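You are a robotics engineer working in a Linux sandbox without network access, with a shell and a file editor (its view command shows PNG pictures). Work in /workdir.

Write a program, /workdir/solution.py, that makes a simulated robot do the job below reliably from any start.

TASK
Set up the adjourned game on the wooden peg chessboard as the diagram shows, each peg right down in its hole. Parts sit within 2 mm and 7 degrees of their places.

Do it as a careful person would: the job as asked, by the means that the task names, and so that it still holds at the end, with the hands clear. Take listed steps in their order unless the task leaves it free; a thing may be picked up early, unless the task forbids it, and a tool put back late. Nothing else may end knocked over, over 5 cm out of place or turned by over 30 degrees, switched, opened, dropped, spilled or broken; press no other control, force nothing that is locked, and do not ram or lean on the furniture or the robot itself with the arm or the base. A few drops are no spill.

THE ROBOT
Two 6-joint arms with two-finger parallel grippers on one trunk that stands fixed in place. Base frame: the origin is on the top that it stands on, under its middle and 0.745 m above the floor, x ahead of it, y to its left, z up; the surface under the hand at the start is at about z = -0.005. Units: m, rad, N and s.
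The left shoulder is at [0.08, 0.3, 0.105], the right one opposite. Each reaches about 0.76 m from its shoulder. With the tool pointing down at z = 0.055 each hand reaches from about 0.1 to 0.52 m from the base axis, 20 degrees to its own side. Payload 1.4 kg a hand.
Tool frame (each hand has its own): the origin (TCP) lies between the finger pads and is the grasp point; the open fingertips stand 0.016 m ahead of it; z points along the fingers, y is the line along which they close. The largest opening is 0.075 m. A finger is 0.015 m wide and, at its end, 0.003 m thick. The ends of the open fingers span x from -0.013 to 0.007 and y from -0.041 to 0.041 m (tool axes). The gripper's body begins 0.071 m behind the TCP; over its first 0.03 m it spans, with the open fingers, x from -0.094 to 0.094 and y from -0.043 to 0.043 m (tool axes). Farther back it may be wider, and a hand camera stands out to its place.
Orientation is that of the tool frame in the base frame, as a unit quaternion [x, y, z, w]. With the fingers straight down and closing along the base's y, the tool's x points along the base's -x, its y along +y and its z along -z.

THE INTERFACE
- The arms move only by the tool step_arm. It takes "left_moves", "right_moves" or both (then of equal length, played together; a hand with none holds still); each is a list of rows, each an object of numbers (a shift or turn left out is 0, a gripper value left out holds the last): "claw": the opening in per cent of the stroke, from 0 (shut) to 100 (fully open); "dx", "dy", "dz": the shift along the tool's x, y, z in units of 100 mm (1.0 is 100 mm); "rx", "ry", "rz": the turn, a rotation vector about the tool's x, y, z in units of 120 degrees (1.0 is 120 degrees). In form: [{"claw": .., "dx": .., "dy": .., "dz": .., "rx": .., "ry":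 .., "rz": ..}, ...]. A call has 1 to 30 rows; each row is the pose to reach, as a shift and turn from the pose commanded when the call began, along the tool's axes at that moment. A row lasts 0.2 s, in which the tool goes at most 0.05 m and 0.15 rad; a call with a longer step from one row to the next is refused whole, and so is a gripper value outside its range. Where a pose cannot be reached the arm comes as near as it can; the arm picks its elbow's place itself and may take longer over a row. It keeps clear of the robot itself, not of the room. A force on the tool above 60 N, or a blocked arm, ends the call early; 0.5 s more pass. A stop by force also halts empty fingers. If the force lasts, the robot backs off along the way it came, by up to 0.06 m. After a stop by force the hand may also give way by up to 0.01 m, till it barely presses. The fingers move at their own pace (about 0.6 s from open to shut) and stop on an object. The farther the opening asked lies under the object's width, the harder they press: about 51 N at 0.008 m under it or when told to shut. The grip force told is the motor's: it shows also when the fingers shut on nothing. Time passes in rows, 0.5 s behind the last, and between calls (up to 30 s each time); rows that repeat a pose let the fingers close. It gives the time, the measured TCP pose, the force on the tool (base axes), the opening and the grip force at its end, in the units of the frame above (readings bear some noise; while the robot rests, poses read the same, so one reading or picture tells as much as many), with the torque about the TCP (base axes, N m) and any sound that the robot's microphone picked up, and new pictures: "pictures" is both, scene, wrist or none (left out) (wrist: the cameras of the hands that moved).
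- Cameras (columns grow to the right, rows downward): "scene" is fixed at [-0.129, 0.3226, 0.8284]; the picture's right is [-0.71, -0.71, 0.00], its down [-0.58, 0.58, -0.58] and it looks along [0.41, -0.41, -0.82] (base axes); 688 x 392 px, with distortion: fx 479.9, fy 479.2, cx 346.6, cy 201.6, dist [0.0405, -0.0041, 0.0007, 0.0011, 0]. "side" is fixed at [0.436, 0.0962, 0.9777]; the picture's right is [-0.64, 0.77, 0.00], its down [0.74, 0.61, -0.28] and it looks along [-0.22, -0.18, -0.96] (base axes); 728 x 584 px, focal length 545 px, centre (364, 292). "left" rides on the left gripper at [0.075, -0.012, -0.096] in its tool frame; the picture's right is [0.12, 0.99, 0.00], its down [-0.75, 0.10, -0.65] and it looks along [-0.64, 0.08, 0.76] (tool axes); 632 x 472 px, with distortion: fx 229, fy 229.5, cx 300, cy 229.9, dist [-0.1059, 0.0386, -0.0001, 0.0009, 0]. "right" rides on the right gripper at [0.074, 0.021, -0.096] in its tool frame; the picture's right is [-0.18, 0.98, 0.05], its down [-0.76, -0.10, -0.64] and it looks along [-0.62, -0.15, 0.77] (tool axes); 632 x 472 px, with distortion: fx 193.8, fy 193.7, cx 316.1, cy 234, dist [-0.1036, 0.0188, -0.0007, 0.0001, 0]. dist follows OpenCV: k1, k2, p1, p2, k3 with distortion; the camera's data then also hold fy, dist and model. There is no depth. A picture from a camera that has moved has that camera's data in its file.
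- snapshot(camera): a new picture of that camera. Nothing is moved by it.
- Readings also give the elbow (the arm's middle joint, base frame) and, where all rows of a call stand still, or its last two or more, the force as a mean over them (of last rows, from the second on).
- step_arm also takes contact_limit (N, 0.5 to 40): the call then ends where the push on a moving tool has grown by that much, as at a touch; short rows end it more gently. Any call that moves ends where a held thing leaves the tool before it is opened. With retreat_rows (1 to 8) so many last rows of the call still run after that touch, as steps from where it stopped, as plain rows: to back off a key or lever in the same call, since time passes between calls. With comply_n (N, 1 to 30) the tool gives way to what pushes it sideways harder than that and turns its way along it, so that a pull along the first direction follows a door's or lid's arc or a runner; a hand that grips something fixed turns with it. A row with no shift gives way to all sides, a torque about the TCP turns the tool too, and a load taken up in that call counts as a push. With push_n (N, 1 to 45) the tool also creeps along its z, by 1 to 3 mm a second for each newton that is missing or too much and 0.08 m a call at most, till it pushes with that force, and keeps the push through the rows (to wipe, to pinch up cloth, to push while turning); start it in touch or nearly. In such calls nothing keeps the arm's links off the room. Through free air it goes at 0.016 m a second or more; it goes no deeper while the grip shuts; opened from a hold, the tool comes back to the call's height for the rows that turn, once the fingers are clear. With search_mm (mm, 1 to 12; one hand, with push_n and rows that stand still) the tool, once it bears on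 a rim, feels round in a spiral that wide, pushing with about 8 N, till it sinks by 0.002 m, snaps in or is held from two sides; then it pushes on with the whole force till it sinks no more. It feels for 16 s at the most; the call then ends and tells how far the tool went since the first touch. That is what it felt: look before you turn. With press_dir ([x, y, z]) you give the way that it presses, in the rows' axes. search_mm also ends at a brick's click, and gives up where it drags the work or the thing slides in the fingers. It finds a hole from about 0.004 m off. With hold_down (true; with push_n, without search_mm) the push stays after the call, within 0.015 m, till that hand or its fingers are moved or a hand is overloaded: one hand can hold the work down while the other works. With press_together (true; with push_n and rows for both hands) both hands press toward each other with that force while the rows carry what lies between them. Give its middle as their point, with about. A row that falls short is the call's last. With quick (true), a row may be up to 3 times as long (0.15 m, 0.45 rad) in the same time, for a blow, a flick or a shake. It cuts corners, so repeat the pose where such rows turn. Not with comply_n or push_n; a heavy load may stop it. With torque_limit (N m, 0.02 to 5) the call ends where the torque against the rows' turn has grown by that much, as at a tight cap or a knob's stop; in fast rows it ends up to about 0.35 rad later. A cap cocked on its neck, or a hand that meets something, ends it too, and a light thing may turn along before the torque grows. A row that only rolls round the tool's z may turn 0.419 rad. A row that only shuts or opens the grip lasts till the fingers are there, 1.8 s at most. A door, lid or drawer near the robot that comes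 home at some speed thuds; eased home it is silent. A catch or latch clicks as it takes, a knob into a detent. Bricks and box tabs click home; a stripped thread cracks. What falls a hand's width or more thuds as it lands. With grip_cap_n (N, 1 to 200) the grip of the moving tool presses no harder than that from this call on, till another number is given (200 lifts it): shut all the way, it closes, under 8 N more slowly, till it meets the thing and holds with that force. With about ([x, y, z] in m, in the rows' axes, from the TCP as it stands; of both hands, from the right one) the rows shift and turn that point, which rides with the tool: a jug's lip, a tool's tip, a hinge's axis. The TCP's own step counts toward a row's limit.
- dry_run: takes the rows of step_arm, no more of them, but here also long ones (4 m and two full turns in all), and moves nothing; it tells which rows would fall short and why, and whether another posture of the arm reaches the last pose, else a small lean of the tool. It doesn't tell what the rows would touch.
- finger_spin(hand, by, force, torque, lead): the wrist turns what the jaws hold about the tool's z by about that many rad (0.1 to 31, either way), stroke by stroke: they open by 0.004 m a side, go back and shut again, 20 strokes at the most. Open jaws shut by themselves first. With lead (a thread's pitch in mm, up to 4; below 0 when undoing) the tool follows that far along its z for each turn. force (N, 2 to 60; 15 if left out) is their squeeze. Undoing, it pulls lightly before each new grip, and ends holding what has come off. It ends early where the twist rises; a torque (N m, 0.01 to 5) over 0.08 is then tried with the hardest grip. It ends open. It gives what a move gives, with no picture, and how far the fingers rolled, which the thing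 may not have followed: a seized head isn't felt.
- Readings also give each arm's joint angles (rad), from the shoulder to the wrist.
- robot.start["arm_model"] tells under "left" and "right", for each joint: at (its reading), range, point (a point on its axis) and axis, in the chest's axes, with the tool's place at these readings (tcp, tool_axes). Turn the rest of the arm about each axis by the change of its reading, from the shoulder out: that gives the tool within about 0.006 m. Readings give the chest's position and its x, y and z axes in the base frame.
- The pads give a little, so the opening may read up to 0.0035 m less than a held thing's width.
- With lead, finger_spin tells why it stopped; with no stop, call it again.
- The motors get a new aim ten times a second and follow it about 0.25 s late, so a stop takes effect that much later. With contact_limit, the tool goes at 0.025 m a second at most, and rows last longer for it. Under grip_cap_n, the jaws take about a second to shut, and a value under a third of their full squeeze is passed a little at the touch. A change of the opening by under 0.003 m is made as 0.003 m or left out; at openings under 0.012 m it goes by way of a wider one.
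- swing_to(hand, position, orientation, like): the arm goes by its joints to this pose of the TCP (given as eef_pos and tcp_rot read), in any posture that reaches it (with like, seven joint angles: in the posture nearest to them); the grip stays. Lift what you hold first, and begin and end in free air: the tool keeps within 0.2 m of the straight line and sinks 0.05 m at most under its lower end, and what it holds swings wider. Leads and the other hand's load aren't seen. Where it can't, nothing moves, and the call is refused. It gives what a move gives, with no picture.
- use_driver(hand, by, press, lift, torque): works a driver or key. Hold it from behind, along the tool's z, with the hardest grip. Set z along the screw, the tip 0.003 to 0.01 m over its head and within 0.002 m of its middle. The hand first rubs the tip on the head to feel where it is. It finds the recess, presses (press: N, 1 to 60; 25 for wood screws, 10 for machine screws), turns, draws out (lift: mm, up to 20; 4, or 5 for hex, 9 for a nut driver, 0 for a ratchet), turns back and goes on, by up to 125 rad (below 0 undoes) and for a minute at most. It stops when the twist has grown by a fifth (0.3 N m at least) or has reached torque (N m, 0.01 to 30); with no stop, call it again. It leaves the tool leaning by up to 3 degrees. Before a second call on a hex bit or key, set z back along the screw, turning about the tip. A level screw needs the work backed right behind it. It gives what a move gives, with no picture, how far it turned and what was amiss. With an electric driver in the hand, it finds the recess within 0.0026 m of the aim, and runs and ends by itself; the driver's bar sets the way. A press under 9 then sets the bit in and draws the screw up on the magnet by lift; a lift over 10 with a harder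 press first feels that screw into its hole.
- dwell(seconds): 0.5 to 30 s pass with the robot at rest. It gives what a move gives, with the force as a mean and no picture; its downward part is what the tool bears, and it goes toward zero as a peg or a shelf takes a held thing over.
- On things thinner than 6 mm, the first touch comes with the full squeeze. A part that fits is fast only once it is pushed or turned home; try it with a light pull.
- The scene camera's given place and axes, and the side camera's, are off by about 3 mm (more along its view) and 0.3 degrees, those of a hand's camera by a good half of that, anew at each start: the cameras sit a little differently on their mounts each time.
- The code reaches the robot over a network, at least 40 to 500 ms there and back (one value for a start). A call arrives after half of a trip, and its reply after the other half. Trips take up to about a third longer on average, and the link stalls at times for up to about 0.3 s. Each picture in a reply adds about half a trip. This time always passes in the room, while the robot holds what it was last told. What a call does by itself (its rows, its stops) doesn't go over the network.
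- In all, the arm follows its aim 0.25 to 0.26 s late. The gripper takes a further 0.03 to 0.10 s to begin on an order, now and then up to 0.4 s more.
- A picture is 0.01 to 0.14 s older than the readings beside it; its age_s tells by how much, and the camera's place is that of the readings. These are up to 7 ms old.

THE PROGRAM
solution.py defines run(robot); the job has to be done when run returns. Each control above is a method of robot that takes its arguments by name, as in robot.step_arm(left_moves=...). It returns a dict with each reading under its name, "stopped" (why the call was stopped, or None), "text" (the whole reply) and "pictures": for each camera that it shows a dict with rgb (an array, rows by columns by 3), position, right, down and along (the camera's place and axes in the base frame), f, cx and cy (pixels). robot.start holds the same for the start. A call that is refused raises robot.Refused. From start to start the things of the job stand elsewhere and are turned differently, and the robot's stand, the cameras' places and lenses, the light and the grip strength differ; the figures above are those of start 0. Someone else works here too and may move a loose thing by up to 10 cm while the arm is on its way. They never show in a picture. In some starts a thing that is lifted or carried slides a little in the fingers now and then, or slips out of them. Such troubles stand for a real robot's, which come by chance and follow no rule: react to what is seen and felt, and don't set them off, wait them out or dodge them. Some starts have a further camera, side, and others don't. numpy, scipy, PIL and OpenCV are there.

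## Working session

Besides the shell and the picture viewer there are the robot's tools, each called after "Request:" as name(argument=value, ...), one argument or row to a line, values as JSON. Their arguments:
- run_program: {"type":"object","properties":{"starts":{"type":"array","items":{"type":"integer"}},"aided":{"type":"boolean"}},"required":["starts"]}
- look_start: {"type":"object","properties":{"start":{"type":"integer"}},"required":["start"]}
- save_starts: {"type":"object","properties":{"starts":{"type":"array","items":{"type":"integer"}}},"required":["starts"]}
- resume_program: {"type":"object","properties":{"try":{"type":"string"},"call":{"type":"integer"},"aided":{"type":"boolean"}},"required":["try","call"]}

Start 0 reads:
time_s: 0.0
left_eef_pos: [0.3975, 0.2956, 0.1155]
left_tcp_rot: [-0.003, 1.0, -0.004, -0.004]
left_force: [1.2, -0.7, -0.2]
left_torque: [0.02, 0.01, 0.03]
left_grip_width: 0.0749
left_grip_force: 0.1
left_joint angles: [0.009, 0.435, 0.0, 1.332, 1.382, 1.562, 0.012]
left_elbow: [0.1909, 0.299, 0.3441]
right_eef_pos: [0.3978, -0.2945, 0.1203]
right_tcp_rot: [0.002, 1.0, 0.005, -0.013]
right_force: [-0.1, 0.0, -0.3]
right_torque: [0.01, 0.02, 0.01]
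right_grip_width: 0.0749
right_grip_force: 0.1
right_joint angles: [0.009, 0.456, 0.0, 1.288, 1.424, 1.559, 0.012]
right_elbow: [0.196, -0.2989, 0.3421]
chest position: [-0.0, 0.0, 0.1052]
chest axes: [[1.0, 0.0, 0.0], [0.0, 1.0, 0.0], [0.0, 0.0, 1.0]]
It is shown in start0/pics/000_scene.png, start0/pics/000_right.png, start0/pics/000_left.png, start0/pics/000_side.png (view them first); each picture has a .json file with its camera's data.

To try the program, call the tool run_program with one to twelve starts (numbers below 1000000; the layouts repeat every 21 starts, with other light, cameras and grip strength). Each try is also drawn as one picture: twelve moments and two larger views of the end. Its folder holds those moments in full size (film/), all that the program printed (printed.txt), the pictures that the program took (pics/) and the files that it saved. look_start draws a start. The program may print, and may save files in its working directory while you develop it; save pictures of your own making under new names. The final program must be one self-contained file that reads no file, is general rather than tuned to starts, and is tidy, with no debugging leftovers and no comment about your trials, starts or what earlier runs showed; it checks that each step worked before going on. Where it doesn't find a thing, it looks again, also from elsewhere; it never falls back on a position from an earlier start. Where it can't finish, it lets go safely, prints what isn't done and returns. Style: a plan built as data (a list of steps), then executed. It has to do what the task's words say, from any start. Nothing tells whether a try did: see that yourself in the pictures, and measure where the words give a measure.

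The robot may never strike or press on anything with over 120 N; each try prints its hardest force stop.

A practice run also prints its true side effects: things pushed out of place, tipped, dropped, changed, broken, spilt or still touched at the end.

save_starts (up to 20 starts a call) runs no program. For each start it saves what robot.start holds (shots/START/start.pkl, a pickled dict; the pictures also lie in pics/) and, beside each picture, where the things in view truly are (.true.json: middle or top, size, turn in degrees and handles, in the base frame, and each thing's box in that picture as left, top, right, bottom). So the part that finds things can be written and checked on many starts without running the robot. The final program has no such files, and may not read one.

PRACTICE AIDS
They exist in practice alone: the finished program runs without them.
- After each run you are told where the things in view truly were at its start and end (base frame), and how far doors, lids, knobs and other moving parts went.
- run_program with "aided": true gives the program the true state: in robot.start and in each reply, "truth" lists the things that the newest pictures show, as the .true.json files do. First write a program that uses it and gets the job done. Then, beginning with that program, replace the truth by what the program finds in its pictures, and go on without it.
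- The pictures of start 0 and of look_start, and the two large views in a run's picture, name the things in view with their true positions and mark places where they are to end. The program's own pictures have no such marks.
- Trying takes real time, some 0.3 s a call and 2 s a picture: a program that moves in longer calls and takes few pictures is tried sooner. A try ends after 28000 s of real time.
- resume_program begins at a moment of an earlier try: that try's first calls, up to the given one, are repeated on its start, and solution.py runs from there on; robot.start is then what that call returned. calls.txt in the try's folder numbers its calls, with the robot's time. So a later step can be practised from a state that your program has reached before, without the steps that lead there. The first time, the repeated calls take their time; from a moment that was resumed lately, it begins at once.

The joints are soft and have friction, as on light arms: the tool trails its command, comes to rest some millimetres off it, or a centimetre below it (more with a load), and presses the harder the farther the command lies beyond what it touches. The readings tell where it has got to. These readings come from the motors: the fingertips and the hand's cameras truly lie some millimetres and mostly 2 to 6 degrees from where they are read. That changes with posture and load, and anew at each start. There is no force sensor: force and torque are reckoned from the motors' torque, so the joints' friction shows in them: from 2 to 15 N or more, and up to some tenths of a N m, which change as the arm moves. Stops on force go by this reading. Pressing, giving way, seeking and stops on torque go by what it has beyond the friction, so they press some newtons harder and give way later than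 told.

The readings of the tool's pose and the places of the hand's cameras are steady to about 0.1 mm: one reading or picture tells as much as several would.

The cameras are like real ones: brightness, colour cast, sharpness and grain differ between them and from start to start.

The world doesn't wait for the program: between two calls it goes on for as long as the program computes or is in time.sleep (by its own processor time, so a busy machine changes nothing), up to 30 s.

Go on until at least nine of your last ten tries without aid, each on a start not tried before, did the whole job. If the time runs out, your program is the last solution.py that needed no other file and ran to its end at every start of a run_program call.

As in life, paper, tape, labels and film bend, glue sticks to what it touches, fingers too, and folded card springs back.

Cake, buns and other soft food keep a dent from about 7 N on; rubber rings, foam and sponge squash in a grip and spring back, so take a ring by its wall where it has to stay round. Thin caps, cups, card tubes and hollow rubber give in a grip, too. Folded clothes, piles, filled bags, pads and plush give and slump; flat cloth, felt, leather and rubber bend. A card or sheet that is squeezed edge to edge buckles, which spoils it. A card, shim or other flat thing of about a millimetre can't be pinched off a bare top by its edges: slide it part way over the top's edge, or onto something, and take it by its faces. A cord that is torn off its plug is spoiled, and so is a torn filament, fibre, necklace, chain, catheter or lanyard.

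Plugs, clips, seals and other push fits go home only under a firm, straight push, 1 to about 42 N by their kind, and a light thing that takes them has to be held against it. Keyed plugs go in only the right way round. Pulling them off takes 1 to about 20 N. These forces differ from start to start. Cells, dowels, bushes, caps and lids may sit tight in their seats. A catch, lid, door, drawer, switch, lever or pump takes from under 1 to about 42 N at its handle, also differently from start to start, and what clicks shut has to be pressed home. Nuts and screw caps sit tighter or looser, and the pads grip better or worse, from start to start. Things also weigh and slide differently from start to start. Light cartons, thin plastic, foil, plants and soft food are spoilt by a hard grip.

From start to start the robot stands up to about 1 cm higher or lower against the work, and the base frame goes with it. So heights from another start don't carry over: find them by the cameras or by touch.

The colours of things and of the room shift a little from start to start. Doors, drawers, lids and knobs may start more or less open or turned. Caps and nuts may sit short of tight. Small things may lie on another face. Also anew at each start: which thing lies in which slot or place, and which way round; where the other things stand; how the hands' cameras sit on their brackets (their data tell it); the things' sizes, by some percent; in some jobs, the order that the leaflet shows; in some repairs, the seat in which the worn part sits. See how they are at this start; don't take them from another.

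```bash
cd /workdir; ls -laR . | head -60; for f in start0/pics/*.json; do echo $f; cat $f; echo; done; nproc; free -g; python3 -c "import cv2, scipy, numpy; print(cv2.__version__, scipy.__version__, numpy.__version__)"; pip list 2>/dev/null
```

```text
.:
total 16
drwxr-xr-x  4 agent agent 4096 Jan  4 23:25 .
drwxr-xr-x 22 root  root  4096 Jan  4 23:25 ..
drwxr-xr-x  2 agent agent 4096 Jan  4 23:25 pics
drwxr-xr-x  3 agent agent 4096 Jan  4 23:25 start0

./pics:
total 8
drwxr-xr-x 2 agent agent 4096 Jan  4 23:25 .
drwxr-xr-x 4 agent agent 4096 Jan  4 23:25 ..

./start0:
total 12
drwxr-xr-x 3 agent agent 4096 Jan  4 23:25 .
drwxr-xr-x 4 agent agent 4096 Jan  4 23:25 ..
drwxr-xr-x 2 agent agent 4096 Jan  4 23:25 pics

./start0/pics:
total 1856
drwxr-xr-x 2 agent agent   4096 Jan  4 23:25 .
drwxr-xr-x 3 agent agent   4096 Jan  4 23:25 ..
-rw-r--r-- 1 agent agent    276 Jan  1  1970 000_left.json
-rw-r--r-- 1 agent agent 401740 Jan  1  1970 000_left.png
-rw-r--r-- 1 agent agent    278 Jan  1  1970 000_right.json
-rw-r--r-- 1 agent agent 419757 Jan  1  1970 000_right.png
-rw-r--r-- 1 agent agent    275 Jan  1  1970 000_scene.json
-rw-r--r-- 1 agent agent 444941 Jan  1  1970 000_scene.png
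-rw-r--r-- 1 agent agent    196 Jan  1  1970 000_side.json
-rw-r--r-- 1 agent agent 598307 Jan  1  1970 000_side.png
start0/pics/000_left.json
{"position": [0.3227, 0.285, 0.2122], "right": [-0.1291, 0.9917, -0.0069], "down": [0.7588, 0.1032, 0.643], "along": [0.6384, 0.0777, -0.7658], "f": 229.0, "cx": 300.0, "cy": 229.9, "fy": 229.5, "dist": [-0.1059, 0.0386, -0.0001, 0.0009, 0], "model": "radial", "age_s": 0.111}
start0/pics/000_right.json
{"position": [0.3268, -0.2752, 0.2179], "right": [0.1818, 0.9822, -0.0474], "down": [0.7793, -0.1146, 0.616], "along": [0.5996, -0.149, -0.7863], "f": 193.8, "cx": 316.1, "cy": 234.0, "fy": 193.7, "dist": [-0.1036, 0.0188, -0.0007, 0.0001, 0], "model": "radial", "age_s": 0.104}
start0/pics/000_scene.json
{"position": [-0.129, 0.3226, 0.8284], "right": [-0.706, -0.7082, 0.0], "down": [-0.5781, 0.5763, -0.5776], "along": [0.409, -0.4078, -0.8163], "f": 479.9, "cx": 346.6, "cy": 201.6, "fy": 479.2, "dist": [0.0405, -0.0041, 0.0007, 0.0011, 0], "model": "radial", "age_s": 0.109}
start0/pics/000_side.json
{"position": [0.436, 0.0962, 0.9777], "right": [-0.6387, 0.7694, 0.0], "down": [0.7381, 0.6127, -0.2825], "along": [-0.2173, -0.1804, -0.9593], "f": 545.3, "cx": 364.0, "cy": 292.0, "age_s": 0.11}
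2
               total        used        free      shared  buff/cache   available
Mem:               3           0           3           0           0           3
Swap:              0           0           0
4.12.0 1.16.1 2.3.5
```

View /workdir/start0/pics/000_scene.png

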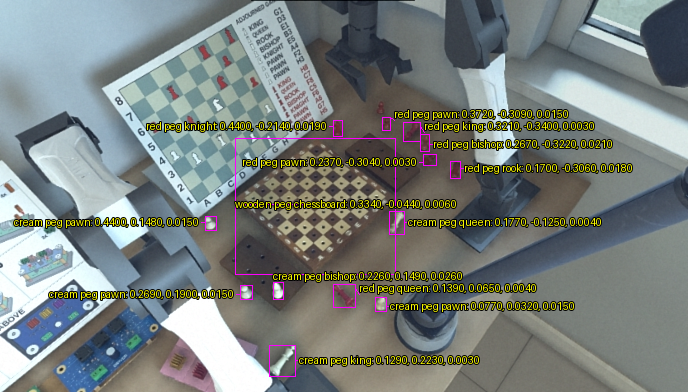

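View /workdir/start0/pics/000_right.png

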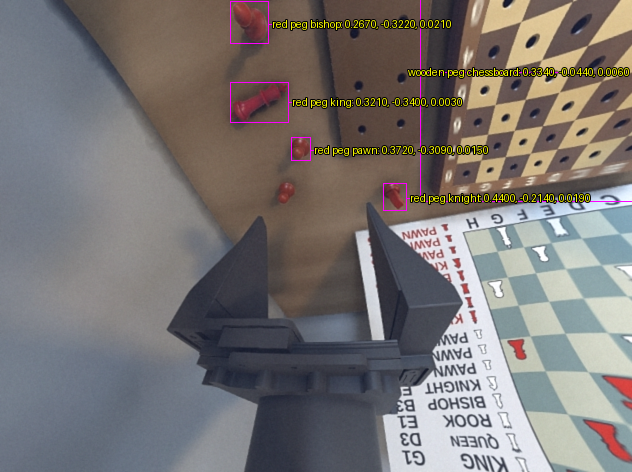

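View /workdir/start0/pics/000_left.png

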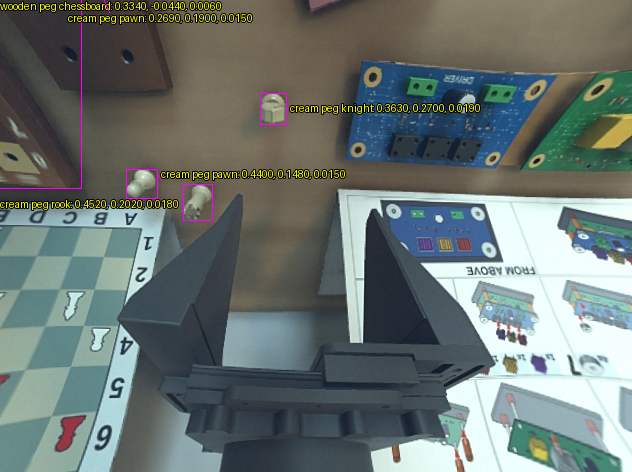

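View /workdir/start0/pics/000_side.png

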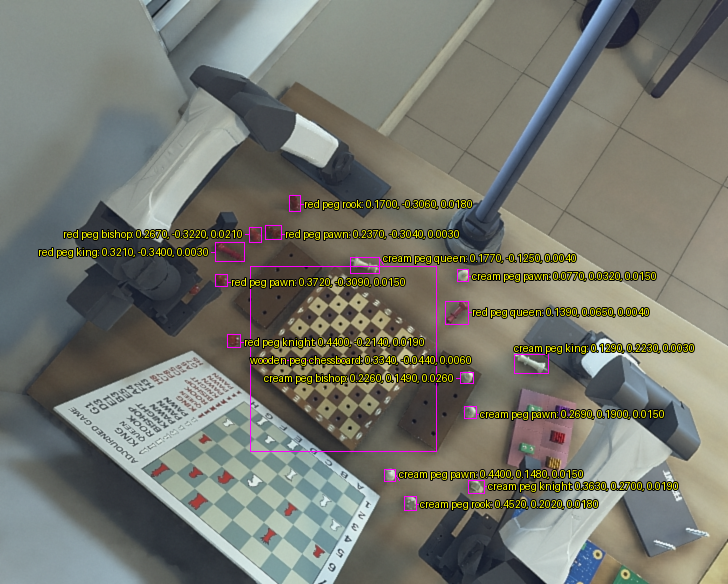

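Request:
save_starts(
  starts=[0,1,2,3,4,5,6,7,8,9,10,11,12,13,14,15,16,17,18,19],
)

```text
shots/0: start.pkl, pics/000_scene.true.json, pics/000_right.true.json, pics/000_left.true.json, pics/000_side.true.json
shots/1: start.pkl, pics/000_scene.true.json, pics/000_right.true.json, pics/000_left.true.json, pics/000_side.true.json
shots/2: start.pkl, pics/000_scene.true.json, pics/000_right.true.json, pics/000_left.true.json, pics/000_side.true.json
shots/3: start.pkl, pics/000_scene.true.json, pics/000_right.true.json, pics/000_left.true.json, pics/000_side.true.json
shots/4: start.pkl, pics/000_scene.true.json, pics/000_right.true.json, pics/000_left.true.json, pics/000_side.true.json
shots/5: start.pkl, pics/000_scene.true.json, pics/000_right.true.json, pics/000_left.true.json, pics/000_side.true.json
shots/6: start.pkl, pics/000_scene.true.json, pics/000_right.true.json, pics/000_left.true.json, pics/000_side.true.json
shots/7: start.pkl, pics/000_scene.true.json, pics/000_right.true.json, pics/000_left.true.json, pics/000_side.true.json
shots/8: start.pkl, pics/000_scene.true.json, pics/000_right.true.json, pics/000_left.true.json, pics/000_side.true.json
shots/9: start.pkl, pics/000_scene.true.json, pics/000_right.true.json, pics/000_left.true.json, pics/000_side.true.json
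shots/10: start.pkl, pics/000_scene.true.json, pics/000_right.true.json, pics/000_left.true.json, pics/000_side.true.json
shots/11: start.pkl, pics/000_scene.true.json, pics/000_right.true.json, pics/000_left.true.json, pics/000_side.true.json
shots/12: start.pkl, pics/000_scene.true.json, pics/000_right.true.json, pics/000_left.true.json, pics/000_side.true.json
shots/13: start.pkl, pics/000_scene.true.json, pics/000_right.true.json, pics/000_left.true.json, pics/000_side.true.json
shots/14: start.pkl, pics/000_scene.true.json, pics/000_right.true.json, pics/000_left.true.json, pics/000_side.true.json
shots/15: start.pkl, pics/000_scene.true.json, pics/000_right.true.json, pics/000_left.true.json, pics/000_side.true.json
shots/16: start.pkl, pics/000_scene.true.json, pics/000_right.true.json, pics/000_left.true.json, pics/000_side.true.json
shots/17: start.pkl, pics/000_scene.true.json, pics/000_right.true.json, pics/000_left.true.json, pics/000_side.true.json
shots/18: start.pkl, pics/000_scene.true.json, pics/000_right.true.json, pics/000_left.true.json, pics/000_side.true.json
shots/19: start.pkl, pics/000_scene.true.json, pics/000_right.true.json, pics/000_left.true.json, pics/000_side.true.json
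```

Request:
look_start(
  start=1,
)

```text
time_s: 0.0
left_eef_pos: [0.3964, 0.2952, 0.1151]
left_tcp_rot: [-0.001, 1.0, -0.004, -0.008]
left_force: [0.2, 0.3, -0.6]
left_torque: [0.0, -0.02, 0.02]
left_grip_width: 0.0749
left_grip_force: 0.1
left_joint angles: [0.009, 0.44, 0.0, 1.33, 1.388, 1.562, 0.01]
left_elbow: [0.1919, 0.2991, 0.3439]
right_eef_pos: [0.3982, -0.2947, 0.1198]
right_tcp_rot: [-0.01, 1.0, 0.006, -0.012]
right_force: [-0.3, -0.9, -0.6]
right_torque: [0.01, 0.01, 0.0]
right_grip_width: 0.0749
right_grip_force: 0.1
right_joint angles: [0.01, 0.457, 0.0, 1.286, 1.422, 1.559, -0.01]
right_elbow: [0.196, -0.299, 0.3421]
chest position: [-0.0001, -0.0001, 0.105]
chest axes: [[1.0, 0.0, 0.0], [0.0, 1.0, 0.0], [0.0, 0.0, 1.0]]
pictures: runs/002_start1/pics/000_scene.png, runs/002_start1/pics/000_right.png, runs/002_start1/pics/000_left.png, runs/002_start1/pics/000_side.png
```

```bash
cd /workdir; ls -la shots/0 shots/0/pics; cat shots/0/pics/000_side.true.json; echo; python3 -c "
import pickle
d=pickle.load(open('shots/0/start.pkl','rb'))
for k,v in d.items():
    if k=='pictures':
        for c,p in v.items(): print(c,{a:(b if a!='rgb' else b.shape) for a,b in p.items()})
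    else: print(k,':',v)
"; python3 -m pip list 2>/dev/null; which gcc g++ cc; fc-list | head
```

```text
shots/0:
total 3804
drwxr-xr-x  3 agent agent    4096 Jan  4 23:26 .
drwxr-xr-x 22 agent agent    4096 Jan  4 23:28 ..
drwxr-xr-x  2 agent agent    4096 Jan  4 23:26 pics
-rw-r--r--  1 agent agent 3879728 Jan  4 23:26 start.pkl

shots/0/pics:
total 1868
drwxr-xr-x 2 agent agent   4096 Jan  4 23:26 .
drwxr-xr-x 3 agent agent   4096 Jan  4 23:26 ..
-rw-r--r-- 1 agent agent    276 Jan  1  1970 000_left.json
-rw-r--r-- 1 agent agent 411693 Jan  1  1970 000_left.png
-rw-r--r-- 1 agent agent   2506 Jan  1  1970 000_left.true.json
-rw-r--r-- 1 agent agent    278 Jan  1  1970 000_right.json
-rw-r--r-- 1 agent agent 428612 Jan  1  1970 000_right.png
-rw-r--r-- 1 agent agent   2502 Jan  1  1970 000_right.true.json
-rw-r--r-- 1 agent agent    275 Jan  1  1970 000_scene.json
-rw-r--r-- 1 agent agent 434797 Jan  1  1970 000_scene.png
-rw-r--r-- 1 agent agent   2767 Jan  1  1970 000_scene.true.json
-rw-r--r-- 1 agent agent    196 Jan  1  1970 000_side.json
-rw-r--r-- 1 agent agent 589525 Jan  1  1970 000_side.png
-rw-r--r-- 1 agent agent   2825 Jan  1  1970 000_side.true.json
{"time_s": 0.0, "things": [{"name": "wooden peg chessboard", "centre": [0.334, -0.044, 0.006], "size": [0.236, 0.236, 0.022], "yaw": -90.0, "tilt": 0, "foot_top_z": [-0.005, 0.017], "box": [250, 266, 436, 451]}, {"name": "cream peg king", "centre": [0.129, 0.223, 0.003], "size": [0.02, 0.02, 0.064], "yaw": 7.0, "tilt": 94, "foot_top_z": [-0.013, 0.019], "box": [514, 354, 548, 373]}, {"name": "cream peg queen", "centre": [0.177, -0.125, 0.004], "size": [0.02, 0.02, 0.057], "yaw": -157.0, "tilt": 93, "foot_top_z": [-0.01, 0.017], "box": [350, 257, 379, 273]}, {"name": "cream peg rook", "centre": [0.452, 0.202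, 0.018], "size": [0.02, 0.02, 0.045], "yaw": -31.0, "tilt": 0, "foot_top_z": [-0.005, 0.04], "box": [404, 496, 416, 510]}, {"name": "cream peg bishop", "centre": [0.226, 0.149, 0.026], "size": [0.02, 0.02, 0.052], "yaw": -133.0, "tilt": 0, "foot_top_z": [0.0, 0.052], "box": [460, 372, 473, 383]}, {"name": "cream peg knight", "centre": [0.363, 0.27, 0.019], "size": [0.02, 0.02, 0.048], "yaw": 94.0, "tilt": 0, "foot_top_z": [-0.005, 0.043], "box": [468, 480, 484, 493]}, {"name": "cream peg pawn", "centre": [0.077, 0.032, 0.015], "size": [0.02, 0.02, 0.039], "yaw": 67.0, "tilt": 0, "foot_top_z": [-0.005, 0.034], "box": [457, 269, 468, 281]}, {"name": "cream peg pawn", "centre": [0.44, 0.148, 0.015], "size": [0.02, 0.02, 0.039], "yaw": -176.0, "tilt": 0, "foot_top_z": [-0.005, 0.034], "box": [384, 469, 395, 481]}, {"name": "cream peg pawn", "centre": [0.269, 0.19, 0.015], "size": [0.02, 0.02, 0.039], "yaw": -134.0, "tilt": 0, "foot_top_z": [-0.005, 0.034], "box": [464, 406, 476, 418]}, {"name": "red peg king", "centre": [0.321, -0.34, 0.003], "size": [0.02, 0.02, 0.064], "yaw": -169.0, "tilt": 94, "foot_top_z": [-0.011, 0.018], "box": [215, 242, 244, 261]}, {"name": "red peg queen", "centre": [0.139, 0.065, 0.004], "size": [0.02, 0.02, 0.057], "yaw": 84.0, "tilt": 93, "foot_top_z": [-0.01, 0.017], "box": [445, 301, 468, 324]}, {"name": "red peg rook", "centre": [0.17, -0.306, 0.018], "size": [0.02, 0.02, 0.045], "yaw": 75.0, "tilt": 0, "foot_top_z": [-0.005, 0.04], "box": [289, 195, 300, 211]}, {"name": "red peg bishop", "centre": [0.267, -0.322, 0.021], "size": [0.02, 0.02, 0.052], "yaw": -1.0, "tilt": 0, "foot_top_z": [-0.005, 0.047], "box": [249, 227, 261, 242]}, {"name": "red peg knight", "centre": [0.44, -0.214, 0.019], "size": [0.02, 0.02, 0.048], "yaw": 40.0, "tilt":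 0, "foot_top_z": [-0.005, 0.043], "box": [227, 334, 240, 347]}, {"name": "red peg pawn", "centre": [0.372, -0.309, 0.015], "size": [0.02, 0.02, 0.039], "yaw": 6.0, "tilt": 0, "foot_top_z": [-0.005, 0.034], "box": [215, 274, 227, 286]}, {"name": "red peg pawn", "centre": [0.237, -0.304, 0.003], "size": [0.02, 0.02, 0.039], "yaw": 1.0, "tilt": 99, "foot_top_z": [-0.012, 0.018], "box": [265, 225, 281, 239]}]}
stopped : None
text : time_s: 0.0
left_eef_pos: [0.3975, 0.2956, 0.1155]
left_tcp_rot: [-0.003, 1.0, -0.004, -0.004]
left_force: [1.2, -0.7, -0.2]
left_torque: [0.02, 0.01, 0.03]
left_grip_width: 0.0749
left_grip_force: 0.1
left_joint angles: [0.009, 0.435, 0.0, 1.332, 1.382, 1.562, 0.012]
left_elbow: [0.1909, 0.299, 0.3441]
right_eef_pos: [0.3978, -0.2945, 0.1203]
right_tcp_rot: [0.002, 1.0, 0.005, -0.013]
right_force: [-0.1, 0.0, -0.3]
right_torque: [0.01, 0.02, 0.01]
right_grip_width: 0.0749
right_grip_force: 0.1
right_joint angles: [0.009, 0.456, 0.0, 1.288, 1.424, 1.559, 0.012]
right_elbow: [0.196, -0.2989, 0.3421]
chest position: [-0.0, 0.0, 0.1052]
chest axes: [[1.0, 0.0, 0.0], [0.0, 1.0, 0.0], [0.0, 0.0, 1.0]]
time_s : 0.0
left_eef_pos : [0.3975, 0.2956, 0.1155]
left_tcp_rot : [-0.003, 1.0, -0.004, -0.004]
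left_force : [1.2, -0.7, -0.2]
left_torque : [0.02, 0.01, 0.03]
left_grip_width : 0.0749
left_grip_force : 0.1
left_joint angles : [0.009, 0.435, 0.0, 1.332, 1.382, 1.562, 0.012]
left_elbow : [0.1909, 0.299, 0.3441]
right_eef_pos : [0.3978, -0.2945, 0.1203]
right_tcp_rot : [0.002, 1.0, 0.005, -0.013]
right_force : [-0.1, 0.0, -0.3]
right_torque : [0.01, 0.02, 0.01]
right_grip_width : 0.0749
right_grip_force : 0.1
right_joint angles : [0.009, 0.456, 0.0, 1.288, 1.424, 1.559, 0.012]
right_elbow : [0.196, -0.2989, 0.3421]
chest position : [-0.0, 0.0, 0.1052]
chest axes : [[1.0, 0.0, 0.0], [0.0, 1.0, 0.0], [0.0, 0.0, 1.0]]
scene {'position': array([-0.129 ,  0.3226,  0.8284]), 'right': array([-0.706 , -0.7082,  0.    ]), 'down': array([-0.5781,  0.5763, -0.5776]), 'along': array([ 0.409 , -0.4078, -0.8163]), 'f': 479.9, 'cx': 346.6, 'cy': 201.6, 'fy': 479.2, 'dist': array([ 0.0405, -0.0041,  0.0007,  0.0011,  0.    ]), 'model': 'radial', 'age_s': 0.109, 'rgb': (392, 688, 3)}
right {'position': array([ 0.3268, -0.2752,  0.2179]), 'right': array([ 0.1818,  0.9822, -0.0474]), 'down': array([ 0.7793, -0.1146,  0.616 ]), 'along': array([ 0.5996, -0.149 , -0.7863]), 'f': 193.8, 'cx': 316.1, 'cy': 234.0, 'fy': 193.7, 'dist': array([-1.036e-01,  1.880e-02, -7.000e-04,  1.000e-04,  0.000e+00]), 'model': 'radial', 'age_s': 0.104, 'rgb': (472, 632, 3)}
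left {'position': array([0.3227, 0.285 , 0.2122]), 'right': array([-0.1291,  0.9917, -0.0069]), 'down': array([0.7588, 0.1032, 0.643 ]), 'along': array([ 0.6384,  0.0777, -0.7658]), 'f': 229.0, 'cx': 300.0, 'cy': 229.9, 'fy': 229.5, 'dist': array([-1.059e-01,  3.860e-02, -1.000e-04,  9.000e-04,  0.000e+00]), 'model': 'radial', 'age_s': 0.111, 'rgb': (472, 632, 3)}
side {'position': array([0.436 , 0.0962, 0.9777]), 'right': array([-0.6387,  0.7694,  0.    ]), 'down': array([ 0.7381,  0.6127, -0.2825]), 'along': array([-0.2173, -0.1804, -0.9593]), 'f': 545.3, 'cx': 364.0, 'cy': 292.0, 'age_s': 0.11, 'rgb': (584, 728, 3)}
arm_model : {'left': {'at': [0.00803, 0.43476, 0.0, 1.33204, 1.38143, 1.56277, 0.01274], 'range': [[-2.58309, 3.01942], [-1.53589, 2.05949], [0.0, 0.0], [0.03491, 3.05433], [-1.53589, 1.53589], [0.03491, 3.10669], [-2.05949, 2.05949]], 'point': [[0.06, 0.3, -0.0409], [0.08, 0.2998, 0.0], [0.08, 0.2998, 0.0], [0.1912, 0.2989, 0.2395], [0.4432, 0.2969, 0.2506], [0.4822, 0.2966, 0.1764], [0.4424, 0.2967, 0.1413]], 'axis': [[0.0, 0.0, -1.0], [0.008, 1.0, 0.0], [0.0, 0.0, 0.0], [0.008, 1.0, 0.0], [0.008, 1.0, 0.0], [0.9999, -0.008, -0.0067], [0.0067, 0.008, 0.9999]], 'slides': [False, False, False, False, False, False, False], 'tcp': [0.3975, 0.2954, 0.0106], 'tool_axes': [[-1.0, -0.0047, 0.0068], [-0.0048, 1.0, -0.0079], [-0.0067, -0.008, -0.9999]]}, 'right': {'at': [0.00942, 0.45553, 0.0, 1.28735, 1.42401, 1.55928, 0.01222], 'range': [[-2.58309, 3.01942], [-1.53589, 2.05949], [0.0, 0.0], [0.03491, 3.05433], [-1.53589, 1.53589], [0.03491, 3.10669], [-2.05949, 2.05949]], 'point': [[0.06, -0.3, -0.0409], [0.08, -0.2998, 0.0], [0.08, -0.2998, 0.0], [0.1961, -0.2987, 0.2371], [0.4478, -0.2964, 0.2543], [0.4854, -0.296, 0.1793], [0.445, -0.296, 0.145]], 'axis': [[0.0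, 0.0, 1.0], [-0.0093, 1.0, 0.0], [0.0, 0.0, 0.0], [-0.0093, 1.0, 0.0], [-0.0093, 1.0, 0.0], [-0.9996, -0.0093, 0.0253], [-0.0254, 0.0113, -0.9996]], 'slides': [False, False, False, False, False, False, False], 'tcp': [0.3977, -0.2944, 0.0152], 'tool_axes': [[-0.9997, 0.0029, 0.0255], [0.0032, 0.9999, 0.0112], [-0.0254, 0.0113, -0.9996]]}}which: no gcc in (/usr/local/sbin:/usr/local/bin:/usr/sbin:/usr/bin:/sbin:/bin)
which: no g++ in (/usr/local/sbin:/usr/local/bin:/usr/sbin:/usr/bin:/sbin:/bin)
which: no cc in (/usr/local/sbin:/usr/local/bin:/usr/sbin:/usr/bin:/sbin:/bin)
bash: fc-list: command not found
```

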